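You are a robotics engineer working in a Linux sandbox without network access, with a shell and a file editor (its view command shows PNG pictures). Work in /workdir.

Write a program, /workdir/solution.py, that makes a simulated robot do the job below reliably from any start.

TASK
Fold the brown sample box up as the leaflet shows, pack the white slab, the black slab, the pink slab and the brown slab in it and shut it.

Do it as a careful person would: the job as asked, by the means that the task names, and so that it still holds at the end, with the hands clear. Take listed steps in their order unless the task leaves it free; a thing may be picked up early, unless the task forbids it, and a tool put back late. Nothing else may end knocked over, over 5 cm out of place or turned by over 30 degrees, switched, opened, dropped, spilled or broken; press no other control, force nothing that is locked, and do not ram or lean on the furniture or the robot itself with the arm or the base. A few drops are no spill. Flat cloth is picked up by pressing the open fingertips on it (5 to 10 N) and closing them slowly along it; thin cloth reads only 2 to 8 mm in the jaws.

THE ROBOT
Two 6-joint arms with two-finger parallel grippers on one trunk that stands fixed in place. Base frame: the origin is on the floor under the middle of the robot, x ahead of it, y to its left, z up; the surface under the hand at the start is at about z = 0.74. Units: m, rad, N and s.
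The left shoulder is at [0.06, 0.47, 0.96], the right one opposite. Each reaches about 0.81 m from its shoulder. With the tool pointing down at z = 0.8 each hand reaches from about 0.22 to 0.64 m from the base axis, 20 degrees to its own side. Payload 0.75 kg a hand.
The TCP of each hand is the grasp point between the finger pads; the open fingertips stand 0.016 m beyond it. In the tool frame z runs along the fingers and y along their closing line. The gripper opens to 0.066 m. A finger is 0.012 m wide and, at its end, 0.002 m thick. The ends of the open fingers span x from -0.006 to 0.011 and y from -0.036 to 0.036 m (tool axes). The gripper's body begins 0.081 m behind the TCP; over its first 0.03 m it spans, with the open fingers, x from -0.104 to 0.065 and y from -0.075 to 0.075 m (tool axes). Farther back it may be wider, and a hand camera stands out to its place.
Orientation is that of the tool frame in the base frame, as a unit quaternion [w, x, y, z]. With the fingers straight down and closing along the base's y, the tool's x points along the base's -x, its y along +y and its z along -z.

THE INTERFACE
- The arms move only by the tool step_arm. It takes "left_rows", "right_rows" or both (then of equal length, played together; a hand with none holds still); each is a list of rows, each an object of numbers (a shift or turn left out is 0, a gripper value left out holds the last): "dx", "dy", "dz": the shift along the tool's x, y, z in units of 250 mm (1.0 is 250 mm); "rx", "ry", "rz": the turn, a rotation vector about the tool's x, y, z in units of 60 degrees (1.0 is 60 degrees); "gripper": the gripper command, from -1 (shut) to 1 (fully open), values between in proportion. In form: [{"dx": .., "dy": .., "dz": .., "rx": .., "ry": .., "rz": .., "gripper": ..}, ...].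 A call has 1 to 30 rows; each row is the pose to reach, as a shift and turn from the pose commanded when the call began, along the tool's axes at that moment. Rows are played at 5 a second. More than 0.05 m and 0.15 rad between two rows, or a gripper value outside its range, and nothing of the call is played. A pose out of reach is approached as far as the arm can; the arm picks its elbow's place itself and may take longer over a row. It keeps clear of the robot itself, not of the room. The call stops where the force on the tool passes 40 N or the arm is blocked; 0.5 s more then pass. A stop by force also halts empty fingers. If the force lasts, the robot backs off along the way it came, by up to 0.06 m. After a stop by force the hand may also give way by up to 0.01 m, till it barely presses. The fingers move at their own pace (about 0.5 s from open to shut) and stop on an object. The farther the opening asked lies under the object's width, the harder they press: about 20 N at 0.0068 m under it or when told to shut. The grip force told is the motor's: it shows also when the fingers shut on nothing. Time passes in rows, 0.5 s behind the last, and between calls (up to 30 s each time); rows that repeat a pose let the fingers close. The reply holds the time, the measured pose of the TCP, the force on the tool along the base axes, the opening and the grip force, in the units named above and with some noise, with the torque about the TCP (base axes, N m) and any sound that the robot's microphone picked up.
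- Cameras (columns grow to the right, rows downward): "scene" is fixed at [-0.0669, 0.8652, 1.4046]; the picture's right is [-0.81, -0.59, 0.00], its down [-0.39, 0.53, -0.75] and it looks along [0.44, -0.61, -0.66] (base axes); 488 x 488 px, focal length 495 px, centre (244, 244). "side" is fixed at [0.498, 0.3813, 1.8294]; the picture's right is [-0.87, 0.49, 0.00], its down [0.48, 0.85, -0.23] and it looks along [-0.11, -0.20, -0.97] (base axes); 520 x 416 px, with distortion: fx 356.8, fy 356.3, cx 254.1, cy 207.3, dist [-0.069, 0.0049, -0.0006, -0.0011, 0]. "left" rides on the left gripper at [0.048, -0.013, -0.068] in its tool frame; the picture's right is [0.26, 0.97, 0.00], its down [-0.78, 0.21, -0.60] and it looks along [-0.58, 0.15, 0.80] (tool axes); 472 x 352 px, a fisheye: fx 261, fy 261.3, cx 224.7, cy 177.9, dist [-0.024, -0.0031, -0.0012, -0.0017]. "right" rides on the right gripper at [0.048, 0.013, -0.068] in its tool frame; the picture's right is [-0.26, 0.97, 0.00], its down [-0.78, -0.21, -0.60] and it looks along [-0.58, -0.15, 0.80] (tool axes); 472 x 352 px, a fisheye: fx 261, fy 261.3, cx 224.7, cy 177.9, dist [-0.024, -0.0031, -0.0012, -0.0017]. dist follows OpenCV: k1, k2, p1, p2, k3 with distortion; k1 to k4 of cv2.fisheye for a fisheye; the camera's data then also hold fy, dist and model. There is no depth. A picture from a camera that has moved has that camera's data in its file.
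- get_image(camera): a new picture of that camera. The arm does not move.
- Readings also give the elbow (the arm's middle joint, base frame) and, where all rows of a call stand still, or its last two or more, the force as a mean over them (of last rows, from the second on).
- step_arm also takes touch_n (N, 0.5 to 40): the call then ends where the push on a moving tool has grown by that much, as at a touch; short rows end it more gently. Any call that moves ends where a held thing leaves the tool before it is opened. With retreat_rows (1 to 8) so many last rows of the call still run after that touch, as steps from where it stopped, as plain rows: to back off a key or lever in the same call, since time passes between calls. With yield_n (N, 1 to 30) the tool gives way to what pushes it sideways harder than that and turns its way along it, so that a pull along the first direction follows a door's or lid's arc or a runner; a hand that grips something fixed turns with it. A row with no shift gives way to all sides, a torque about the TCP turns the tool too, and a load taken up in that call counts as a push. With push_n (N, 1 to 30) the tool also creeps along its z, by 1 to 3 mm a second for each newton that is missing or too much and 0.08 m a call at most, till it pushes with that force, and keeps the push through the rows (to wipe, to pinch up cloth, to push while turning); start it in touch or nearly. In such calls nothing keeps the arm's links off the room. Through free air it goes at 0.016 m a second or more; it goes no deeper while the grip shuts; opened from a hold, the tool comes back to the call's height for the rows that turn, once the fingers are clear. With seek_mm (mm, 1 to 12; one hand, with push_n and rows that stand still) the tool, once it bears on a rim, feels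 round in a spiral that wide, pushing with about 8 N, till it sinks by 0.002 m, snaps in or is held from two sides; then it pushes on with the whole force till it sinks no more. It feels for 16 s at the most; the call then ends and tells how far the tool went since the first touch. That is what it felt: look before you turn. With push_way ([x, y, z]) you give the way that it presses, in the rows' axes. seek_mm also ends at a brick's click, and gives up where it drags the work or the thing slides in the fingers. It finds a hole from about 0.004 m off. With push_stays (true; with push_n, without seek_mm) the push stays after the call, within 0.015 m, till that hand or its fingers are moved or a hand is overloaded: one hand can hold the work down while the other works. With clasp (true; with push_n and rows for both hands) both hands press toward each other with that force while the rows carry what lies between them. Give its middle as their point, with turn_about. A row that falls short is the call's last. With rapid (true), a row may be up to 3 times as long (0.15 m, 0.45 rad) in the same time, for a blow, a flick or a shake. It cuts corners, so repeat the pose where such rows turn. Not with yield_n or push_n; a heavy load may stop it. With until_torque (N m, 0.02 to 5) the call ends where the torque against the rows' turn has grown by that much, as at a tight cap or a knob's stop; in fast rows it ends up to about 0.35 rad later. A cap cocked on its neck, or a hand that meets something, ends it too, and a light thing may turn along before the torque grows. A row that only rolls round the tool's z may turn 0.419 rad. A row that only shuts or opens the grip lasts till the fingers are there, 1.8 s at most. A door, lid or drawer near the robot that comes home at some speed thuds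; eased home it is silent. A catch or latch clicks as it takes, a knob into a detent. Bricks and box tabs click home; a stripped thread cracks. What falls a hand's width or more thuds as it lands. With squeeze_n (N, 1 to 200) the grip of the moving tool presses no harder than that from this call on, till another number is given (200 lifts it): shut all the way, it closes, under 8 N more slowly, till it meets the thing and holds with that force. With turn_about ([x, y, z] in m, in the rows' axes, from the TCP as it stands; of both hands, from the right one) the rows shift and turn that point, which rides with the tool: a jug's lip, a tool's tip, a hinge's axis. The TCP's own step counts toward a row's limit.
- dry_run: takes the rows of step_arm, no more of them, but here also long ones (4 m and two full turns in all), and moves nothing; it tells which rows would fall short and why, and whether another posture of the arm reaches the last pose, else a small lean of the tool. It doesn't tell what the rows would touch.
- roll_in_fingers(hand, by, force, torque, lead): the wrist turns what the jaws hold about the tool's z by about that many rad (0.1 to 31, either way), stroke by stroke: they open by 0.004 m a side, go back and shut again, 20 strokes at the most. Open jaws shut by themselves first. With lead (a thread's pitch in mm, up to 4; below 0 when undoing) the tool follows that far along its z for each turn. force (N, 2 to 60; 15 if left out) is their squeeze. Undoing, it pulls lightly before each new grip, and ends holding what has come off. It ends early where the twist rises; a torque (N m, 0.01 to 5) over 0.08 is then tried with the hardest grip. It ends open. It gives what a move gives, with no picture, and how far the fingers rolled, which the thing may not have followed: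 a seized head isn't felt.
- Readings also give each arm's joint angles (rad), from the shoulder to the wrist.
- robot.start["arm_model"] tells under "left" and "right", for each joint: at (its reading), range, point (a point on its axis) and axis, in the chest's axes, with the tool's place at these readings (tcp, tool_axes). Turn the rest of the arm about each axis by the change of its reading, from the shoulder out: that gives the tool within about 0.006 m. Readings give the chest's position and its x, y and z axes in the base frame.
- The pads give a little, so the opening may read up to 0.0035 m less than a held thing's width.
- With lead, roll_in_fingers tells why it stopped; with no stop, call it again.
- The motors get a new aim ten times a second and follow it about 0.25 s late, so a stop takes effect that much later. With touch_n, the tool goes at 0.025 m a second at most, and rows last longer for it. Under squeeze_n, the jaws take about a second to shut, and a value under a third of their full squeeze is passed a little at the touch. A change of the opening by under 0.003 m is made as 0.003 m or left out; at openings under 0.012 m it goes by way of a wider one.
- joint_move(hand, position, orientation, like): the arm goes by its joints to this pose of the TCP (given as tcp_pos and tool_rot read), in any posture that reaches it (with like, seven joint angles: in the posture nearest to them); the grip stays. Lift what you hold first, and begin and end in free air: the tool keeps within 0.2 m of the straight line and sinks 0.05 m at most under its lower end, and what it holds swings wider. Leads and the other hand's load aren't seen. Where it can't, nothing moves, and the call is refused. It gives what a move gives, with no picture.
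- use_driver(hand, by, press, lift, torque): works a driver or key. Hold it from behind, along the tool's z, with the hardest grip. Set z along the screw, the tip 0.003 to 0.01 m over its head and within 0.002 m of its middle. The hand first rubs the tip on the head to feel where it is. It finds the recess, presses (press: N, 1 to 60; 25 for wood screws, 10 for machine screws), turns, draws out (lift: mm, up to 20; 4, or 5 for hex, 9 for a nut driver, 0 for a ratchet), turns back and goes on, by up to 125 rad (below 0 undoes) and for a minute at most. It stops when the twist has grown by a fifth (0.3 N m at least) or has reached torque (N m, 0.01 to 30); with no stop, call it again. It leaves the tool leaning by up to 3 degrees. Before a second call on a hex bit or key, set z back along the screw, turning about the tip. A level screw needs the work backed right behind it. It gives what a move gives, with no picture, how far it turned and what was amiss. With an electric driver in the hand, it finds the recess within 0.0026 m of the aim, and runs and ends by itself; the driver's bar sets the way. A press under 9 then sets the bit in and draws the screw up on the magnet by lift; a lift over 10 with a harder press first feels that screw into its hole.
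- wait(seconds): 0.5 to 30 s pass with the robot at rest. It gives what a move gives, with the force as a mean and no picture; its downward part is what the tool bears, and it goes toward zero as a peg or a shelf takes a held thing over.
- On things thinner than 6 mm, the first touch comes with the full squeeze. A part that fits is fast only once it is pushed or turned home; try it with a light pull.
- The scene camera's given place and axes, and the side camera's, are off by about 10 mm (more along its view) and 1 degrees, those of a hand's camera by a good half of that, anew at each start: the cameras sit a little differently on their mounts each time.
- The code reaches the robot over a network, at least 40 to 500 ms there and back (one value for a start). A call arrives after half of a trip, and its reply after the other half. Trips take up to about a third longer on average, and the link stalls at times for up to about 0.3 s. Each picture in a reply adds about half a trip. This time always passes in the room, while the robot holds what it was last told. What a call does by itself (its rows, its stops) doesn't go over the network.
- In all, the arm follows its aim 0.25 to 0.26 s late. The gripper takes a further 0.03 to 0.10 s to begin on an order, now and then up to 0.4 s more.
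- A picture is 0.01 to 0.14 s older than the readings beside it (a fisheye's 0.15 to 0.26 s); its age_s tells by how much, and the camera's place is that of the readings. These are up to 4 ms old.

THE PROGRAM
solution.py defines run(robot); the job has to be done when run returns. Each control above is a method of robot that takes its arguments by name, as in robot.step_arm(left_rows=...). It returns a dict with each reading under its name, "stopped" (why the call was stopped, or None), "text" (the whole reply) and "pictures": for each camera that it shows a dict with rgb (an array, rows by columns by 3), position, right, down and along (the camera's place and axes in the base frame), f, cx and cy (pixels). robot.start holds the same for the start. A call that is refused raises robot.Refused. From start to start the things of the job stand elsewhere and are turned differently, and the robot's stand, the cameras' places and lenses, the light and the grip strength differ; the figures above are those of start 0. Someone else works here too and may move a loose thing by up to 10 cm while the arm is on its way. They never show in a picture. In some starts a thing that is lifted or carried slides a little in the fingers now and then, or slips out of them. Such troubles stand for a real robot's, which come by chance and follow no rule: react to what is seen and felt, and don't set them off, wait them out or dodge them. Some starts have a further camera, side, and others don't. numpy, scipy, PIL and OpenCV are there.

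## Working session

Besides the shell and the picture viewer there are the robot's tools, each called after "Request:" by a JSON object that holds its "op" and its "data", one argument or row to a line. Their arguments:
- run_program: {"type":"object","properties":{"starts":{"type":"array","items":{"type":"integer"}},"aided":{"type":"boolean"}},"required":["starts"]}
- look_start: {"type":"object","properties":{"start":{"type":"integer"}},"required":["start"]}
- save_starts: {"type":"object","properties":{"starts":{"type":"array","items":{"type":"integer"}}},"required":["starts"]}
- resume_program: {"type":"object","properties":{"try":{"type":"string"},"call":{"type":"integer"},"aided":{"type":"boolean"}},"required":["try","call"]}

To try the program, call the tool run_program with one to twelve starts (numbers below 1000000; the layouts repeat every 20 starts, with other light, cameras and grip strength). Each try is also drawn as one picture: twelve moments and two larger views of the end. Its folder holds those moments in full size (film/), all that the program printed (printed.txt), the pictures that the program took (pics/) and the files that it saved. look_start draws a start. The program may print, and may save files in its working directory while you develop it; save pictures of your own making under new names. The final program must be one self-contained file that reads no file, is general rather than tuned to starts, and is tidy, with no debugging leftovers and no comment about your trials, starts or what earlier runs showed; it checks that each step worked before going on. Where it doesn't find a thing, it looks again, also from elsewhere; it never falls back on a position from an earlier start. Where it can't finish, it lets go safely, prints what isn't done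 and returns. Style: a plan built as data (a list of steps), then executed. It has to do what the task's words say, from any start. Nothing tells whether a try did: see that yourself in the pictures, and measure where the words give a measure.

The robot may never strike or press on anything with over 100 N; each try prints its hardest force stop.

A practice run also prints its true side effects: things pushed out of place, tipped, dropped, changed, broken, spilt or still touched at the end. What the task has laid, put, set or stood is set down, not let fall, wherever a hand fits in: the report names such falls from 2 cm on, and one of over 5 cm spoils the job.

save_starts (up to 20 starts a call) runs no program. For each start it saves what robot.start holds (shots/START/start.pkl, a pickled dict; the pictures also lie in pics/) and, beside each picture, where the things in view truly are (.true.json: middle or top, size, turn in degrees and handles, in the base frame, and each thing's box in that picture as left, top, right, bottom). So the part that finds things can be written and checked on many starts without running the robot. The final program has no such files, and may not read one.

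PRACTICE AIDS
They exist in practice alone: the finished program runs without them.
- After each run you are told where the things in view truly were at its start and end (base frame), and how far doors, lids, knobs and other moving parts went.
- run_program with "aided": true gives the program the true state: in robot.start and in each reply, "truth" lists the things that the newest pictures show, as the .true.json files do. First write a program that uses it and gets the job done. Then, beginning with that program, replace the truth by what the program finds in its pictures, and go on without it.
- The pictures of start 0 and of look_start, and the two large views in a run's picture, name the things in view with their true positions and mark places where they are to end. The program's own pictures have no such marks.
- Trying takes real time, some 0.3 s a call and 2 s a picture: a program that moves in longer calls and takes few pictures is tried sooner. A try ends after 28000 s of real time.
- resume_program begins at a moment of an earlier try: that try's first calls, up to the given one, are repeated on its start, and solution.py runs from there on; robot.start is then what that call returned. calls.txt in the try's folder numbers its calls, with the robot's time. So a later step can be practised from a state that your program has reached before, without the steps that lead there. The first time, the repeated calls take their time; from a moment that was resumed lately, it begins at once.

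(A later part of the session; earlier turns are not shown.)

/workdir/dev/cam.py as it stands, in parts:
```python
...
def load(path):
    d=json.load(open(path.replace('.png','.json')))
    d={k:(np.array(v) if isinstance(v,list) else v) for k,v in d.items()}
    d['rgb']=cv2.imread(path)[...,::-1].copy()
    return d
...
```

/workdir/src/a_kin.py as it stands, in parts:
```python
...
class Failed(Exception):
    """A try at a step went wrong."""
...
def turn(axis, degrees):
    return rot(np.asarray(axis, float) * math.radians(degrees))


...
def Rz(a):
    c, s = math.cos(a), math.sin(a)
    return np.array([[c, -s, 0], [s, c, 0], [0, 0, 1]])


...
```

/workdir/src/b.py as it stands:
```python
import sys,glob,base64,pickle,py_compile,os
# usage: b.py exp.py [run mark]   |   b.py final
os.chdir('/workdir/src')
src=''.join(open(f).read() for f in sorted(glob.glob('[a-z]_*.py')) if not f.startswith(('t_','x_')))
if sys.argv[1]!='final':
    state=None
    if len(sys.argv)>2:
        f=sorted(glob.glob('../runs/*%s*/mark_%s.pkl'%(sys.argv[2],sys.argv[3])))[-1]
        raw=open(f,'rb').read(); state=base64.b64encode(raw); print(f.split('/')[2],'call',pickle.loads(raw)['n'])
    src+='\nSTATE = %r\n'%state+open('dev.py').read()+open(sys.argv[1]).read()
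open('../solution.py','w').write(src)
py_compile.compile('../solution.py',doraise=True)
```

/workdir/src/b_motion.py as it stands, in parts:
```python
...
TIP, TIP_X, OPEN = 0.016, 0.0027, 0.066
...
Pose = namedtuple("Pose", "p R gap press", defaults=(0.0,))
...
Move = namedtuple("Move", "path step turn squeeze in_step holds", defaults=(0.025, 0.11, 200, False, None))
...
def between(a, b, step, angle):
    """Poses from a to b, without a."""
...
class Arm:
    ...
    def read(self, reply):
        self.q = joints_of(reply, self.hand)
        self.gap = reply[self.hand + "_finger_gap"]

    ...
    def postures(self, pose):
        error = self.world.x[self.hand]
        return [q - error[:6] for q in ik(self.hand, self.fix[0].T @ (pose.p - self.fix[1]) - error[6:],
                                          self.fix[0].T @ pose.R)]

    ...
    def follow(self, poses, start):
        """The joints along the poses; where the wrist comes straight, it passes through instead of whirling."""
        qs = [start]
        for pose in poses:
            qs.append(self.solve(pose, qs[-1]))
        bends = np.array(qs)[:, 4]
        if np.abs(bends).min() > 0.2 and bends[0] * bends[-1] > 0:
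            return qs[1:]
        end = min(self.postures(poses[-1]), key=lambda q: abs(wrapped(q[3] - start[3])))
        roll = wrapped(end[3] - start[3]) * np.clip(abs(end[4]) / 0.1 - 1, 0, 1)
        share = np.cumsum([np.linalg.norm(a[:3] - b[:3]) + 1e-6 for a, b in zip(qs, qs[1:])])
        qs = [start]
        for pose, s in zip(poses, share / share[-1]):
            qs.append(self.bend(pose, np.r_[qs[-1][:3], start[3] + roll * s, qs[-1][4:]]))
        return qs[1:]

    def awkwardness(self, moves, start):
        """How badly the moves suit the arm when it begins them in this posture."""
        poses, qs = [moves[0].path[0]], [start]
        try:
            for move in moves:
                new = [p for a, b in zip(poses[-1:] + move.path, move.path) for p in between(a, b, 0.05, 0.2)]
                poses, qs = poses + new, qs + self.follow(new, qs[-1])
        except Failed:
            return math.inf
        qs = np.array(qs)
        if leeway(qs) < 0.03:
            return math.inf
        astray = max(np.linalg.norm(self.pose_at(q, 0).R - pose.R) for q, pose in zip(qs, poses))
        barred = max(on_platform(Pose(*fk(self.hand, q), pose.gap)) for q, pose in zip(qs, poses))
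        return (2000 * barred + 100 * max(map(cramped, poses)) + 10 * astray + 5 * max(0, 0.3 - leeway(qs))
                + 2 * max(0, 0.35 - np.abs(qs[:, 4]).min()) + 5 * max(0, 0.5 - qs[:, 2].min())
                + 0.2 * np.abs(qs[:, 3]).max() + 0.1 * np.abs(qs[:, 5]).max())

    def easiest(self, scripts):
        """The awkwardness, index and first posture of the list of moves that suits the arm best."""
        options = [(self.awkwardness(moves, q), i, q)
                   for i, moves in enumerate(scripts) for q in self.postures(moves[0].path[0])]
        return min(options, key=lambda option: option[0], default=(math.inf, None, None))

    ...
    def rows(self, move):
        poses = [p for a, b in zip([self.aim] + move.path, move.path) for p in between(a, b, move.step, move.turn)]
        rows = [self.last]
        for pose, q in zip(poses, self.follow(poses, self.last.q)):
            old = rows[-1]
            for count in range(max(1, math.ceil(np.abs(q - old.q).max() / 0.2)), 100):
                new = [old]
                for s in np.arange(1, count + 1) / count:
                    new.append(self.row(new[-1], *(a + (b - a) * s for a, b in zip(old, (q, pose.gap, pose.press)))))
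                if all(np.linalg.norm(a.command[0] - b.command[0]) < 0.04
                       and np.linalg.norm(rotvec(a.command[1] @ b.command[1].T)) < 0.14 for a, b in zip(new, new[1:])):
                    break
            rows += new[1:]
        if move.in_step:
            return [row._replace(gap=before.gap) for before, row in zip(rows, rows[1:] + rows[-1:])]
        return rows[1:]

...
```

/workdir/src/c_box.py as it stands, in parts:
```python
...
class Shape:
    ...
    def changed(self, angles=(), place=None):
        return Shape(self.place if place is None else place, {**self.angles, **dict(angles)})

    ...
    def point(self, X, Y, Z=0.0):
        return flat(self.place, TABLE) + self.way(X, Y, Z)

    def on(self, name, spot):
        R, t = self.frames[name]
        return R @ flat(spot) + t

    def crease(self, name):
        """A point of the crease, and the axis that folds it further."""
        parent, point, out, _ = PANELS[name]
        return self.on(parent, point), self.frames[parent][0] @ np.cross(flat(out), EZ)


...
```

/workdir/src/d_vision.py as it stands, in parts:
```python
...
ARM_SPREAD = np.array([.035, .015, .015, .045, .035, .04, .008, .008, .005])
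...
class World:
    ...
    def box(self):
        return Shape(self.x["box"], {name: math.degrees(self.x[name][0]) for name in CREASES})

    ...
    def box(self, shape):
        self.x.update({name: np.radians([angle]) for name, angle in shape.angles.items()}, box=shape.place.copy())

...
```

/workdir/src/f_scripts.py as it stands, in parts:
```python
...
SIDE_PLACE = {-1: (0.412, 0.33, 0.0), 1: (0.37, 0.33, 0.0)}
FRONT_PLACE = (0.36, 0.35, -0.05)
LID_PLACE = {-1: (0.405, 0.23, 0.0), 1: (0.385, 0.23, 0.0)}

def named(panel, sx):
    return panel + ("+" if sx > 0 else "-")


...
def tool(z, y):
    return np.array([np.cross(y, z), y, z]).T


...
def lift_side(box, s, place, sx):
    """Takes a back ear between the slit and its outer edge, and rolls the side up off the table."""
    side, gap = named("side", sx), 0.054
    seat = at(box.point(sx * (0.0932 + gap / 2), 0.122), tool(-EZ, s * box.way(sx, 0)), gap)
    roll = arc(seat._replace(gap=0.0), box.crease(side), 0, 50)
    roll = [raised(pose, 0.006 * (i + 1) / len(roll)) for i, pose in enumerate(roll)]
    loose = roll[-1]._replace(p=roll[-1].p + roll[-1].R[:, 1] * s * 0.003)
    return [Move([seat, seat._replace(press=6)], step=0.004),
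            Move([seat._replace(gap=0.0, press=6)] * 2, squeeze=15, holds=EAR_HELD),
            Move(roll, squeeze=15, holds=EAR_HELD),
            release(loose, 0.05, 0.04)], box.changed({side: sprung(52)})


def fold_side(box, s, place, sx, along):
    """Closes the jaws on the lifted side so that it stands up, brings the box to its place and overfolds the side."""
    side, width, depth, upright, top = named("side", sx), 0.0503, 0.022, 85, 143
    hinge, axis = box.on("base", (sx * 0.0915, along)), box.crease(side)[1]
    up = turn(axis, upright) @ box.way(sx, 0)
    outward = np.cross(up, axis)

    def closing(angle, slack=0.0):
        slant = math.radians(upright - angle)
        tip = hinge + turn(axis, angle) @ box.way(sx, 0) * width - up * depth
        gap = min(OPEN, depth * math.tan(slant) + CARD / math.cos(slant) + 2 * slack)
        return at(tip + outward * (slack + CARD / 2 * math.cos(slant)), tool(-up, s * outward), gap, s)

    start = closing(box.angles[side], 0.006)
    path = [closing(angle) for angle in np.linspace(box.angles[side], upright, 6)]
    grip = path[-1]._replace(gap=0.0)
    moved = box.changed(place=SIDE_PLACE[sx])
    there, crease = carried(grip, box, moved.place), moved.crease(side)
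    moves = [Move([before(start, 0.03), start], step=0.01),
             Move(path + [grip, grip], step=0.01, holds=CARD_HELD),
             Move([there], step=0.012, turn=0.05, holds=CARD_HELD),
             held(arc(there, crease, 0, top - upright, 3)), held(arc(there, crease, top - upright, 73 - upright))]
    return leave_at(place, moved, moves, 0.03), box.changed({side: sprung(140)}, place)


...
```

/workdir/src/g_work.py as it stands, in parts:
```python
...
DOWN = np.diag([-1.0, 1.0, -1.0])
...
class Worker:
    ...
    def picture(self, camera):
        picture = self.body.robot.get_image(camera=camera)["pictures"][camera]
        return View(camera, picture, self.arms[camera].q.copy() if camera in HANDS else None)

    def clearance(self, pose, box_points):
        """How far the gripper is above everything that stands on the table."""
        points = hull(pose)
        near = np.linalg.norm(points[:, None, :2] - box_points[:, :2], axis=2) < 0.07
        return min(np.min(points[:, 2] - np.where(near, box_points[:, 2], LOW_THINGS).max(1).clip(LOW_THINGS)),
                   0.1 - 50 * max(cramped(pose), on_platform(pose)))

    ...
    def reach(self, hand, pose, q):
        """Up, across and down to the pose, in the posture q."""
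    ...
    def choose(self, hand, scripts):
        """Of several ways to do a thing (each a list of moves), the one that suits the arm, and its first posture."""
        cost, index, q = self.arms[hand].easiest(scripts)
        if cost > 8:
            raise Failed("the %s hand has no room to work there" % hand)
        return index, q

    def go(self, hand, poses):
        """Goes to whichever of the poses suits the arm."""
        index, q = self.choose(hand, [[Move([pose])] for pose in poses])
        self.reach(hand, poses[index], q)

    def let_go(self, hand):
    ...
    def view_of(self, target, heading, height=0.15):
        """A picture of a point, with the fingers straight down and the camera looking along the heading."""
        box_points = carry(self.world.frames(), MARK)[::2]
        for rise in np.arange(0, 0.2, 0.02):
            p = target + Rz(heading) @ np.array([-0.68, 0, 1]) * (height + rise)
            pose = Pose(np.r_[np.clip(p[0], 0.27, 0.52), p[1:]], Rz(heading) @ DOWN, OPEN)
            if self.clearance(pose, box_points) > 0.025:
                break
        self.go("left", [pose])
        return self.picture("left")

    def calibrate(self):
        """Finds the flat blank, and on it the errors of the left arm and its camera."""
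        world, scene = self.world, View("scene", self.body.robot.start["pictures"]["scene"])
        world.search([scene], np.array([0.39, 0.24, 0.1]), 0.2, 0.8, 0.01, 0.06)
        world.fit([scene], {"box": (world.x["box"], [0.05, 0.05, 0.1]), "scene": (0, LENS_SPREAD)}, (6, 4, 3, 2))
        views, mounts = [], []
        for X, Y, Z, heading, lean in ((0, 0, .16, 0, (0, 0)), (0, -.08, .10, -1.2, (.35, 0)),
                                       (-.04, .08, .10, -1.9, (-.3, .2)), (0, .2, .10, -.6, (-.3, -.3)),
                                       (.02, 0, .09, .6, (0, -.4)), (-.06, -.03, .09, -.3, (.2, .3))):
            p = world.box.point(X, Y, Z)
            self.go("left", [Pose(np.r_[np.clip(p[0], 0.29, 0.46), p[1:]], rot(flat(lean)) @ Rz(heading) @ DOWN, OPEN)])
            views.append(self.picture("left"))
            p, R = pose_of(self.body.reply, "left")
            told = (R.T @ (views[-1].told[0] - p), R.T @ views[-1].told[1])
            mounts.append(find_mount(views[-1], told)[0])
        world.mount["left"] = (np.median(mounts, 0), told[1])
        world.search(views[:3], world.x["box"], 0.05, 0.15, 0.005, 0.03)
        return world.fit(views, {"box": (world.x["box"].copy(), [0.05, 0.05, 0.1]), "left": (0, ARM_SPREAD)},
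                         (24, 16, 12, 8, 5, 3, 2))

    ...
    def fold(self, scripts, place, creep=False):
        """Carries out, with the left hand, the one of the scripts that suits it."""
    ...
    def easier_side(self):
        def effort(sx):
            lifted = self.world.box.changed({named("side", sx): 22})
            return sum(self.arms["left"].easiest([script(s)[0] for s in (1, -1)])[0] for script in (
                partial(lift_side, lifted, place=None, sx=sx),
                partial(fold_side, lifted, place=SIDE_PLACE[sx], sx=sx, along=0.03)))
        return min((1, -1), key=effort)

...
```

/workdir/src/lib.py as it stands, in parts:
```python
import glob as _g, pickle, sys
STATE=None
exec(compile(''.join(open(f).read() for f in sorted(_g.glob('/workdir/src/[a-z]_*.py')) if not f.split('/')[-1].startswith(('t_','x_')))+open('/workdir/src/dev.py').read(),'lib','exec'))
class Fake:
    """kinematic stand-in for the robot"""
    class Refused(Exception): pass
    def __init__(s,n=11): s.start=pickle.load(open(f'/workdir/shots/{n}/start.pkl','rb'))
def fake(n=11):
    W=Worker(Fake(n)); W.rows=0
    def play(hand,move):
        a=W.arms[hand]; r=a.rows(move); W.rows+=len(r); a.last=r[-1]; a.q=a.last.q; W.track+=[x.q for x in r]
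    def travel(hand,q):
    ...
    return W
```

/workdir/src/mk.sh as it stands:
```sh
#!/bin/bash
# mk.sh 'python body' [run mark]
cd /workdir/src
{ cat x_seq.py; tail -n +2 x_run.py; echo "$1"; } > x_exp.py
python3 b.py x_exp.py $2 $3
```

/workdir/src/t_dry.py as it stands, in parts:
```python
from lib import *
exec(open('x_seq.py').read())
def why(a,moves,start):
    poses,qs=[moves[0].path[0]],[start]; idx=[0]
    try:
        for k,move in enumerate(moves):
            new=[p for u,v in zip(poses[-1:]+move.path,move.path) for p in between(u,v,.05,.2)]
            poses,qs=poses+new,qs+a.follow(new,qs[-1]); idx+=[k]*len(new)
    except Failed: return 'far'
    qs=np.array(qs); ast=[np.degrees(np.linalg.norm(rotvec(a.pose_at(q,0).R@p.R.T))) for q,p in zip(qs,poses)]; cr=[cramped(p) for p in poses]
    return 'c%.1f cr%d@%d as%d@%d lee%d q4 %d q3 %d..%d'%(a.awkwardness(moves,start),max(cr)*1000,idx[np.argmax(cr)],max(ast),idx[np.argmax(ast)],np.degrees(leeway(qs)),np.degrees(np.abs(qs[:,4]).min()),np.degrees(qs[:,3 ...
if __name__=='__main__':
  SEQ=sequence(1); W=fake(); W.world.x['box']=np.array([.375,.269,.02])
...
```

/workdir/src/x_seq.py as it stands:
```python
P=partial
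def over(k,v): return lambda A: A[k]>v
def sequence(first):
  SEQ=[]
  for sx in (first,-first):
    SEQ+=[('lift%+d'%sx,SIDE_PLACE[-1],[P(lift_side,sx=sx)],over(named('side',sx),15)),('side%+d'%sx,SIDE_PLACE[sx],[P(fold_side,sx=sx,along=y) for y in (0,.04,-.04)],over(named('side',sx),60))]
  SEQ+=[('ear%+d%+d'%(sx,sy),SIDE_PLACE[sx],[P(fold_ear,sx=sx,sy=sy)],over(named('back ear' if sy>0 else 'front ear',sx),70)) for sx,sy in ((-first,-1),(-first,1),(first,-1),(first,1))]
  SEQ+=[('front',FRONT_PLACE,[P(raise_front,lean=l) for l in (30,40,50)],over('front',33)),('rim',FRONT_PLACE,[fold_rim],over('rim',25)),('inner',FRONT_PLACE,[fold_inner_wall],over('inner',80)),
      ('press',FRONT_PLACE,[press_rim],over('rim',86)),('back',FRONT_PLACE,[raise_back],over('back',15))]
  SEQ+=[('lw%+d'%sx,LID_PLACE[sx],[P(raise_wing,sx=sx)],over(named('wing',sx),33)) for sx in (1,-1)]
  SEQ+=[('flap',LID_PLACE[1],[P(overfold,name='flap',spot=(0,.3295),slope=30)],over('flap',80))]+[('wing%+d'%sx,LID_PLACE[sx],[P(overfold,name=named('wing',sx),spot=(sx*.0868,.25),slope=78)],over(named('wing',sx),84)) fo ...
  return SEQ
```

Request:
{"op": "run_program", "data": {
  "starts": [11],
  "aided": true
}}

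```text
start 11: the program ran to its end; ended at 97 s after 56 calls; force stops 0; side effects: none; picture: runs/032_start11/film.png
truly, at the start (base frame, m): brown sample box middle [0.375, 0.269, 0.741], turned 1.0 degrees; white slab middle [0.456, -0.212, 0.759], turned 10.0 degrees; brown sample box inside top [0.375, 0.271, 0.743], turned 1.0 degrees; black slab middle [0.545, -0.199, 0.759], turned 5.0 degrees; pink slab middle [0.441, -0.108, 0.759], turned 7.0 degrees; brown slab middle [0.53, -0.095, 0.759], turned 12.0 degrees; sample job board middle [0.493, -0.154, 0.744], turned 8.0 degrees; brown sample box inner wall middle [0.379, 0.09, 0.741], turned to 0.0 degrees (shut 90.0, open 0.0); brown sample box front wall middle [0.378, 0.147, 0.741], turned to -0.0 degrees (shut 90.0, open 0.0); brown sample box left side middle [0.257, 0.266, 0.741], turned to 0.0 degrees (shut 90.0, open 0.0); brown sample box wall top middle [0.378, 0.118, 0.741], turned to -0.0 degrees (shut 90.0, open 0.0); brown sample box left front ear middle [0.261, 0.144, 0.741], turned to -0.0 degrees (shut 90.0, open 0.0); brown sample box right side middle [0.492, 0.272, 0.741], turned to 0.0 degrees (shut 90.0, open 0.0); brown sample box right front ear middle [0.495, 0.15, 0.741], turned to -0.0 degrees (shut 90.0, open 0.0); brown sample box back wall middle [0.371, 0.391, 0.741], turned to -0.0 degrees (shut 90.0, open 0.0); brown sample box left back ear middle [0.255, 0.388, 0.741], turned to 0.0 degrees (shut 90.0, open 0.0)
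truly, at the end (base frame, m): brown sample box middle [0.375, 0.269, 0.741], turned 1.0 degrees; white slab middle [0.456, -0.212, 0.759], turned 10.0 degrees; brown sample box inside top [0.375, 0.271, 0.743], turned 1.0 degrees; black slab middle [0.545, -0.199, 0.759], turned 5.0 degrees; pink slab middle [0.441, -0.108, 0.759], turned 7.0 degrees; brown slab middle [0.53, -0.095, 0.759], turned 12.0 degrees; brown sample box right front ear middle [0.495, 0.15, 0.741], turned to -0.0 degrees (shut 90.0, open 0.0); brown sample box front wall middle [0.378, 0.147, 0.741], turned to -0.0 degrees (shut 90.0, open 0.0); brown sample box right side middle [0.492, 0.272, 0.741], turned to 0.0 degrees (shut 90.0, open 0.0); brown sample box wall top middle [0.378, 0.118, 0.741], turned to -0.0 degrees (shut 90.0, open 0.0); brown sample box inner wall middle [0.379, 0.09, 0.741], turned to 0.0 degrees (shut 90.0, open 0.0); brown sample box left front ear middle [0.261, 0.144, 0.741], turned to -0.0 degrees (shut 90.0, open 0.0); brown sample box left side middle [0.257, 0.266, 0.741], turned to 0.0 degrees (shut 90.0, open 0.0); brown sample box right back ear middle [0.488, 0.394, 0.741], turned to 0.0 degrees (shut 90.0, open 0.0); brown sample box back wall middle [0.371, 0.391, 0.741], turned to -0.0 degrees (shut 90.0, open 0.0); box leaflet middle [0.74, 0.236, 0.873], turned -92.0 degrees
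truly, parts that move: brown sample box inner wall turns from 90 (shut) to 0 (open) degrees: 0 at the start, 0 to 0 on the way, 0 at the end; brown sample box front wall turns from 90 (shut) to 0 (open) degrees: -0 at the start, -0 to -0 on the way, -0 at the end; brown sample box left side turns from 90 (shut) to 0 (open) degrees: 0 at the start, 0 to 0 on the way, 0 at the end; brown sample box wall top turns from 90 (shut) to 0 (open) degrees: -0 at the start, -0 to -0 on the way, -0 at the end; brown sample box left front ear turns from 90 (shut) to 0 (open) degrees: -0 at the start, -0 to -0 on the way, -0 at the end; brown sample box right side turns from 90 (shut) to 0 (open) degrees: 0 at the start, 0 to 0 on the way, 0 at the end; brown sample box right front ear turns from 90 (shut) to 0 (open) degrees: -0 at the start, -0 to -0 on the way, -0 at the end; brown sample box back wall turns from 90 (shut) to 0 (open) degrees: -0 at the start, -0 to -0 on the way, -0 at the end
calib 0.84 [ 0.1 -2.7 -4.8 35.1 32.6 -8.9  0.1 -0.4 -2.9]
  FAILED lift-1 the left hand has no room to work there
lift-1 q0.84 d[-0.  -0.   0.1] | box 375,269 y1 
  FAILED lift-1 the left hand has no room to work there
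lift-1 q0.85 d[ 0.3 -0.   0. ] | box 375,269 y1 
  FAILED lift-1 the left hand has no room to work there
lift-1 q0.86 d[ 0.1 -0.1 -0. ] | box 375,269 y1
```

```bash
cd /workdir/src; cat > /tmp/a.py <<'E'
import sys; sys.path.insert(0,'/workdir/src')
from lib import *
from t_dry import why
d=pickle.load(open('/workdir/runs/032_start11/views_001.pkl','rb'))
W=fake(); W.world.x.update(d['x']); a=W.arms['left']; box=W.world.box; print(box.place)
for sx in (1,-1):
  lifted=box.changed({named('side',sx):22})
  for s in (1,-1):
    for m in (lift_side(box,s,None,sx)[0],fold_side(lifted,s,SIDE_PLACE[sx],sx,.03)[0]):
        print(sx,s,[why(a,m,q) for q in a.postures(m[0].path[0])])
E
python3 /tmp/a.py
```

```text
[0.4 0.3 0. ]
1 1 ['c2.6 cr0@0 as6@2 lee33 q4 0 q3 -31..-2', 'cinf cr0@0 as6@2 lee-36 q4 2 q3 -211..-182']
1 1 ['cinf cr0@0 as8@3 lee-84 q4 1 q3 -186..-3', 'cinf cr0@0 as0@3 lee-152 q4 12 q3 173..326']
1 -1 ['c2.5 cr0@0 as6@2 lee32 q4 0 q3 -29..-2', 'cinf cr0@0 as6@2 lee-34 q4 2 q3 -209..-182']
1 -1 ['cinf cr0@0 as8@3 lee-11 q4 2 q3 -185..-3', 'cinf cr0@0 as0@3 lee-153 q4 11 q3 174..328']
-1 1 ['c37.7 cr0@0 as0@2 lee25 q4 15 q3 -11..-2', 'cinf cr0@0 as0@2 lee-17 q4 19 q3 -191..-182']
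-1 1 ['c48.1 cr0@0 as18@4 lee17 q4 10 q3 -12..38', 'cinf cr0@0 as0@4 lee-17 q4 14 q3 -192..-140']
-1 -1 ['c33.3 cr0@0 as0@2 lee25 q4 16 q3 -12..-2', 'cinf cr0@0 as0@2 lee-17 q4 19 q3 -192..-182']
-1 -1 ['c44.4 cr0@0 as20@4 lee20 q4 11 q3 -13..39', 'cinf cr0@0 as0@2 lee-18 q4 14 q3 -193..-140']
```

```bash
cd /workdir/src; python3 - <<'E'
s=open('b_motion.py').read()
s=s.replace("if np.abs(bends).min() > 0.2 and","if np.abs(bends).min() > 0.13 and")
s=s.replace('''    def awkwardness(self, moves, start):''','''    def track(self, move, pose, q):
        """The poses and joints of a move's rows, spaced more closely if a joint would have to hurry."""
        def spaced(factor):
            poses = [p for a, b in zip([pose] + move.path, move.path)
                     for p in between(a, b, move.step / factor, move.turn / factor)]
            return poses, self.follow(poses, q)

        poses, qs = spaced(1)
        hurry = np.abs(np.diff([q] + qs, axis=0)).max() / 0.25
        return (poses, qs) if hurry < 1 else spaced(min(4, 2 * hurry))

    def awkwardness(self, moves, start):''')
s=s.replace('''                new = [p for a, b in zip(poses[-1:] + move.path, move.path) for p in between(a, b, 0.05, 0.2)]
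                poses, qs = poses + new, qs + self.follow(new, qs[-1])
''','''                more_poses, more_qs = self.track(move, poses[-1], qs[-1])
                poses, qs = poses + more_poses, qs + more_qs
''')
s=s.replace('''        poses = [p for a, b in zip([self.aim] + move.path, move.path) for p in between(a, b, move.step, move.turn)]
        rows = [self.last]
        for pose, q in zip(poses, self.follow(poses, self.last.q)):''','''        rows = [self.last]
        for pose, q in zip(*self.track(move, self.aim, self.last.q)):''')
s=s.replace("math.ceil(np.abs(q - old.q).max() / 0.2)","math.ceil(np.abs(q - old.q).max() / 0.25)")
open('b_motion.py','w').write(s)
s=open('f_scripts.py').read()
s=s.replace('def fold_side(box, s, place, sx, along):','def fold_side(box, s, place, sx, lean):').replace('box.on("base", (sx * 0.0915, along)), box.crease(side)[1]','box.crease(side)')
s=s.replace('''tool(-up, s * outward), gap, s)''','''R, gap, s)''').replace('''    outward = np.cross(up, axis)
''','''    outward = np.cross(up, axis)
    R = turn(outward, lean) @ tool(-up, s * outward)
''')
open('f_scripts.py','w').write(s)
s=open('x_seq.py').read()
s=s.replace("[P(fold_side,sx=sx,along=y) for y in (0,.04,-.04)]","[P(fold_side,sx=sx,lean=y) for y in (0,15,-15)]")
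open('x_seq.py','w').write(s)
s=open('g_work.py').read()
s=s.replace('''            return sum(self.arms["left"].easiest([script(s)[0] for s in (1, -1)])[0] for script in (
                partial(lift_side, lifted, place=None, sx=sx),
                partial(fold_side, lifted, place=SIDE_PLACE[sx], sx=sx, along=0.03)))''','''            lifts = [lift_side(lifted, s, None, sx)[0] for s in (1, -1)]
            folds = [fold_side(lifted, s, SIDE_PLACE[sx], sx, lean)[0] for s in (1, -1) for lean in (0, 15, -15)]
            return self.arms["left"].easiest(lifts)[0] + self.arms["left"].easiest(folds)[0]''')
open('g_work.py','w').write(s)
s=open('t_dry.py').read()
s=s.replace('''            new=[p for u,v in zip(poses[-1:]+move.path,move.path) for p in between(u,v,.05,.2)]
            poses,qs=poses+new,qs+a.follow(new,qs[-1]); idx''','''            new,nq=a.track(move,poses[-1],qs[-1]); poses,qs=poses+new,qs+nq; idx''')
open('t_dry.py','w').write(s)
E
cat > t_all.py <<'E'
# kinematic check of the whole sequence on all layouts with random arm errors and box misplacement
from lib import *
from t_dry import why
import json,glob
from multiprocessing import Pool
exec(open('x_seq.py').read())
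def one(n):
    rng=np.random.default_rng(n); out=[]
    b=[t for f in glob.glob(f'../shots/{n%20}/pics/*.true.json') for t in json.load(open(f))['things'] if t['name']=='brown sample box'][0]
    W=fake(n%20); a=W.arms['left']; W.world.x['left']=rng.normal(size=9)*ARM_SPREAD*[.1,.7,.7,1,1,1,.1,.1,.5]
    W.world.box=W.world.box.changed(place=np.array((*b['centre'][:2],np.radians(b['yaw'])))+rng.normal(size=3)*[.008,.008,.02]); SEQ=sequence(W.easier_side())
    for k,(name,_,scripts,_) in enumerate(SEQ):
        place=SEQ[min(k+1,len(SEQ)-1)][1]
        ms=[partial(sc,s=s,place=place)(W.world.box)[0] for sc in scripts for s in (1,-1)]
        c,i,q=a.easiest(ms); out.append((name,k,c,n,why(a,ms[i],q) if i is not None else 'far'))
        try:
            W.fold(scripts,place,name.startswith('lift'))
            for h in (-135,-45,45,135): W.picture=lambda c:None; W.view_of(W.world.box.point(0,.2 if k>12 else 0,.07 if k>12 else .02),np.radians(h))
        except Failed as e: out.append(('FAIL '+name,k,99,n,str(e))); W.world.box=scripts[0](W.world.box,1,place)[1]
        if k: W.world.box=W.world.box.changed(place=W.world.box.place+rng.normal(size=3)*[.004,.004,.03])
    return out
if __name__=='__main__':
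    R=sum(Pool(8).map(one,range(int(sys.argv[1]))),[]); D={}
    for r in R: D.setdefault(r[0]+('*' if r[1]<2 else ''),[]).append(r[2:])
    for k,v in D.items(): v.sort(); print(k,len(v),'med %.1f'%v[len(v)//2][0],'n>4:',sum(x[0]>4 for x in v),v[-1][1:])
E
nproc; time python3 t_all.py 40
```

```text
2
lift-1* 12 med 0.2 n>4: 0 (38, 'c0.3 cr0@0 as0@2 lee28 q4 37 q3 -49..-2')
side-1* 12 med 0.5 n>4: 0 (10, 'c1.4 cr4@3 as0@6 lee20 q4 7 q3 -100..-23')
lift+1 12 med 1.3 n>4: 0 (33, 'c1.5 cr1@0 as1@2 lee27 q4 3 q3 -7..0')
side+1 12 med 1.0 n>4: 0 (30, 'c2.1 cr12@1 as0@4 lee24 q4 13 q3 -4..141')
ear+1-1 40 med 0.3 n>4: 0 (13, 'c0.8 cr2@2 as0@2 lee13 q4 74 q3 -9..-8')
ear+1+1 40 med 0.2 n>4: 0 (23, 'c1.1 cr8@4 as0@2 lee29 q4 68 q3 2..5')
ear-1-1 40 med 0.4 n>4: 7 (7, 'c23.5 cr0@0 as0@2 lee29 q4 21 q3 28..42')
ear-1+1 40 med 1.8 n>4: 8 (23, 'c15.3 cr0@0 as2@1 lee17 q4 1 q3 8..58')
front 40 med 1.1 n>4: 0 (16, 'c1.4 cr0@0 as0@3 lee8 q4 29 q3 -107..21')
rim 40 med 0.4 n>4: 0 (22, 'c0.7 cr0@0 as0@5 lee13 q4 30 q3 -90..27')
inner 40 med 0.4 n>4: 0 (26, 'c0.5 cr0@0 as0@9 lee28 q4 30 q3 -90..10')
press 40 med 0.1 n>4: 0 (23, 'c0.1 cr0@0 as0@0 lee52 q4 42 q3 5..5')
back 40 med 0.7 n>4: 0 (17, 'c1.4 cr0@0 as0@4 lee4 q4 41 q3 -54..3')
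FAIL back 21 med 99.0 n>4: 21 (39, 'the left hand has no room to work there')
lw+1 40 med 0.4 n>4: 0 (24, 'c1.7 cr9@2 as0@2 lee13 q4 92 q3 -51..-49')
lw-1 40 med 0.3 n>4: 6 (2, 'c34.7 cr0@0 as0@2 lee40 q4 76 q3 -36..-30')
flap 40 med 0.3 n>4: 0 (14, 'c0.4 cr0@0 as0@10 lee28 q4 30 q3 -23..66')
wing-1 40 med 0.3 n>4: 0 (18, 'c0.5 cr0@0 as0@5 lee14 q4 25 q3 2..46')
wing+1 40 med 1.1 n>4: 0 (18, 'c1.5 cr0@0 as2@5 lee31 q4 0 q3 2..32')
lift+1* 28 med 0.8 n>4: 0 (12, 'c3.8 cr28@0 as0@2 lee29 q4 9 q3 -141..-1')
FAIL lift+1* 15 med 99.0 n>4: 15 (39, 'the left hand has no room to work there')
side+1* 28 med 1.1 n>4: 0 (29, 'c3.5 cr18@1 as0@3 lee11 q4 7 q3 -3..162')
lift-1 28 med 0.2 n>4: 0 (2, 'c0.3 cr0@0 as0@3 lee30 q4 16 q3 3..6')
side-1 28 med 0.5 n>4: 0 (2, 'c0.6 cr0@0 as0@3 lee18 q4 11 q3 -7..48')
FAIL lw-1 5 med 99.0 n>4: 5 (25, 'the left hand has no room to work there')
FAIL ear-1+1 7 med 99.0 n>4: 7 (25, 'the left hand has no room to work there')
FAIL ear-1-1 5 med 99.0 n>4: 5 (26, 'the left hand has no room to work there')
FAIL lift-1* 5 med 99.0 n>4: 5 (38, 'the left hand has no room to work there')
real	1m56.107s
user	3m49.356s
sys	0m0.214s
```

```bash
cd /workdir/src; python3 - <<'E'
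s=open('f_scripts.py').read()
s=s.replace("FRONT_PLACE = (0.36","EAR_PLACE = {-1: (0.43, 0.34, 0.0), 1: (0.37, 0.33, 0.0)}\nFRONT_PLACE = (0.36").replace("LID_PLACE = {-1: (0.405,","LID_PLACE = {-1: (0.425,")
open('f_scripts.py','w').write(s)
s=open('x_seq.py').read()
s=s.replace("%(sx,sy),SIDE_PLACE[sx]","%(sx,sy),EAR_PLACE[sx]")
open('x_seq.py','w').write(s)
s=open('g_work.py').read()
a=s.index('        for rise in np.arange(0, 0.2, 0.02):'); b=s.index('    def calibrate')
s=s[:a]+'''
        def pose_for(heading):
            for rise in np.arange(0, 0.2, 0.02):
                p = target + Rz(heading) @ np.array([-0.68, 0, 1]) * (height + rise)
                pose = Pose(np.r_[np.clip(p[0], 0.27, 0.52), p[1:]], Rz(heading) @ DOWN, OPEN)
                if self.clearance(pose, box_points) > 0.025:
                    break
            return pose

        self.go("left", [pose_for(heading + change) for change in (0, 0.3, -0.3, 0.6, -0.6)])
        return self.picture("left")

'''+s[b:]
s=s.replace('''        """Goes to whichever of the poses suits the arm."""
        index, q = self.choose(hand, [[Move([pose])] for pose in poses])
        self.reach(hand, poses[index], q)
''','''        """Goes to the first of the poses that suits the arm."""
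        for pose in poses:
            cost, _, q = self.arms[hand].easiest([[Move([pose])]])
            if cost < 2:
                return self.reach(hand, pose, q)
        raise Failed("the %s hand has no room to look from there" % hand)
''')
open('g_work.py','w').write(s)
E
python3 t_all.py 20 | grep -v 'n>4: 0';  ./mk.sh '
HEADINGS=(-135,-45,45,135); VERBOSE=("front","inner")
def run(robot):
    W=Dev(robot); folding(W)
'
```

```text
lw-1 20 med 0.3 n>4: 1 (18, 'c8.9 cr0@0 as0@2 lee37 q4 76 q3 -42..-34')
FAIL lw-1 1 med 99.0 n>4: 1 (18, 'the left hand has no room to work there')
```

Request:
{"op": "run_program", "data": {
  "starts": [11],
  "aided": true
}}

```text
start 11: the program ran to its end; ended at 651 s after 312 calls; force stops 1, the hardest at 59 N; side effects: none; picture: runs/033_start11/film.png
truly, at the start (base frame, m): brown sample box middle [0.375, 0.269, 0.741], turned 1.0 degrees; white slab middle [0.456, -0.212, 0.759], turned 10.0 degrees; brown sample box inside top [0.375, 0.271, 0.743], turned 1.0 degrees; black slab middle [0.545, -0.199, 0.759], turned 5.0 degrees; pink slab middle [0.441, -0.108, 0.759], turned 7.0 degrees; brown slab middle [0.53, -0.095, 0.759], turned 12.0 degrees; sample job board middle [0.493, -0.154, 0.744], turned 8.0 degrees; brown sample box inner wall middle [0.379, 0.09, 0.741], turned to 0.0 degrees (shut 90.0, open 0.0); brown sample box front wall middle [0.378, 0.147, 0.741], turned to -0.0 degrees (shut 90.0, open 0.0); brown sample box left side middle [0.257, 0.266, 0.741], turned to 0.0 degrees (shut 90.0, open 0.0); brown sample box wall top middle [0.378, 0.118, 0.741], turned to -0.0 degrees (shut 90.0, open 0.0); brown sample box left front ear middle [0.261, 0.144,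 0.741], turned to -0.0 degrees (shut 90.0, open 0.0); brown sample box right side middle [0.492, 0.272, 0.741], turned to 0.0 degrees (shut 90.0, open 0.0); brown sample box right front ear middle [0.495, 0.15, 0.741], turned to -0.0 degrees (shut 90.0, open 0.0); brown sample box back wall middle [0.371, 0.391, 0.741], turned to -0.0 degrees (shut 90.0, open 0.0); brown sample box left back ear middle [0.255, 0.388, 0.741], turned to 0.0 degrees (shut 90.0, open 0.0)
truly, at the end (base frame, m): brown sample box middle [0.363, 0.345, 0.742], turned -3.0 degrees; white slab middle [0.456, -0.212, 0.759], turned 10.0 degrees; brown sample box inside top [0.363, 0.346, 0.743], turned -3.0 degrees; black slab middle [0.545, -0.199, 0.759], turned 5.0 degrees; pink slab middle [0.441, -0.108, 0.759], turned 7.0 degrees; brown slab middle [0.53, -0.095, 0.759], turned 12.0 degrees; brown sample box right front ear middle [0.457, 0.239, 0.779], turned to 77.9 degrees (shut 90.0, open 0.0); brown sample box front wall middle [0.356, 0.223, 0.742], turned to 0.2 degrees (shut 90.0, open 0.0); brown sample box wall top middle [0.354, 0.194, 0.742], turned to -0.2 degrees (shut 90.0, open 0.0); brown sample box right side middle [0.477, 0.338, 0.754], turned to 28.9 degrees (shut 90.0, open 0.0); brown sample box inner wall middle [0.352, 0.165, 0.742], turned to -0.1 degrees (shut 90.0, open 0.0); brown sample box left front ear middle [0.286, 0.251, 0.775], turned to 81.2 degrees (shut 90.0, open 0.0); brown sample box right back ear middle [0.469, 0.435, 0.779], turned to 83.1 degrees (shut 90.0, open 0.0); brown sample box left side middle [0.264, 0.351, 0.766], turned to 72.4 degrees (shut 90.0, open 0.0); brown sample box left back ear middle [0.297, 0.446, 0.774], turned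 to 80.9 degrees (shut 90.0, open 0.0); brown sample box back wall middle [0.371, 0.467, 0.742], turned to -0.1 degrees (shut 90.0, open 0.0)
truly, parts that move: brown sample box inner wall turns from 90 (shut) to 0 (open) degrees: 0 at the start, -0.1 to 0.4 on the way, -0.1 at the end; brown sample box front wall turns from 90 (shut) to 0 (open) degrees: -0 at the start, -0 to 3.1 on the way, 0.2 at the end; brown sample box left side turns from 90 (shut) to 0 (open) degrees: 0 at the start, 0 to 139.3 on the way, 72.4 at the end; brown sample box wall top turns from 90 (shut) to 0 (open) degrees: -0 at the start, -0.3 to 2 on the way, -0.2 at the end; brown sample box left front ear turns from 90 (shut) to 0 (open) degrees: -0 at the start, -3.8 to 156.9 on the way, 81.2 at the end; brown sample box right side turns from 90 (shut) to 0 (open) degrees: 0 at the start, -11.3 to 139.3 on the way, 28.9 at the end; brown sample box right front ear turns from 90 (shut) to 0 (open) degrees: -0 at the start, -4.3 to 154 on the way, 77.9 at the end; brown sample box back wall turns from 90 (shut) to 0 (open) degrees: -0 at the start, -2.8 to 4.5 on the way, -0.1 at the end
calib 0.82 [-0.  -1.6 -7.1 36.2 34.4 -7.9  0.1 -0.4 -3. ]
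lift+1 q0.84 d[ 0.4  0.1 -0.2] | box 378,270 y2 S+=20 
side+1 q0.84 d[-0.7  0.  -0.6] | box 411,325 y0 S+=72 
  FAILED lift-1 stopped in row 8 (left hand): the held thing left the tool; the commanded pose is now the measured one
lift-1 q0.83 d[-0.6  0.8 -0. ] | box 407,323 y0 
lift-1 q0.83 d[-0.5  0.4 -0.7] | box 410,324 y2 S-=20 
  FAILED side-1 n row 2 (left hand): the force on the tool passed its limit at 59 N (the readings are from after the stop); the commanded pose is now the measured one
side-1 q0.83 d[ 0.4  0.6 -0.6] | box 409,324 y2 
side-1 q0.86 d[-0.1  0.3 -0.6] | box 434,334 y0 S-=73 
ear-1-1 q0.83 d[-0.2  0.7  0.1] | box 432,338 y0 FE-=81 
ear-1+1 q0.85 d[ 0.6  0.9 -0.3] | box 374,323 y-1 BE-=81 
ear+1-1 q0.86 d[ 0.4  1.  -0.6] | box 378,332 y-4 FE+=78 
ear+1+1 q0.85 d[-0.2  0.1 -0.2] | box 369,336 y1 BE+=78 
  . e[ 1 -1  1] F[-7  1  9] g25.2 | box 369,336 y1 
  . e[ 2 -1  1] F[-4  1  9] g1.8 | box 369,334 y1 
  . e[-2  1 -6] F[-6 13  4] g1.8 | box 351,295 y-63 t41 S+=8 BE+=128 B=-3 
  . e[ 0 -2  2] F[-6 -1 10] g1.8 | box 344,364 y-16 t5 S+=71 BE+=96 B=4 
  . e[ 0 -1  1] F[-8 -2  6] g1.8 | box 347,364 y-14 t4 BE+=90 
  . e[ 0 -2 -1] F[  7   0 -14] g19.8 | box 347,364 y-14 S+=49 BE+=83 B=0 
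front q0.86 d[-0.7  1.  -0.6] | box 347,364 y-14 
  . e[1 0 1] F[-8  2  9] g24.8 | box 347,364 y-14 
  . e[ 2 -1  2] F[-7  1  7] g1.8 | box 347,363 y-14 
  . e[-2  2 -5] F[-3 11  3] g1.8 | box 308,303 y-69 t39 S+=-11 BE+=136 B=-3 
  . e[ 1 -1  2] F[-7 -2  9] g1.8 | box 345,364 y-15 S+=49 BE+=83 B=0 
  . e[ 1 -1  2] F[ 10   2 -11] g1.8 | box 360,347 y-4 
  . e[1 0 0] F[  8  -2 -14] g19.8 | box 360,346 y-4 S+=29 
front q0.86 d[ 0.3  0.9 -0.6] | box 360,346 y-4 
  . e[ 0 -1  1] F[-7  2  9] g25.2 | box 360,346 y-4 
  . e[ 2 -1  1] F[-6  1  8] g1.8 | box 360,345 y-4 
  . e[-1  1 -6] F[-5 10  3] g1.8 | box 323,228 y-31 t39 S+=2 BE+=136 B=-2 
  . e[ 0 -2  1] F[-8 -2  9] g1.8 | box 359,344 y-4 S+=29 BE+=83 
  . e[ 2 -2  3] F[1 0 7] g1.8 | box 363,345 y-4 t1 
  . e[ 0 -2  1] F[  8  -1 -13] g19.8 | box 363,345 y-3 
front q0.86 d[ 0.6  0.2 -0.9] | box 363,345 y-3
```

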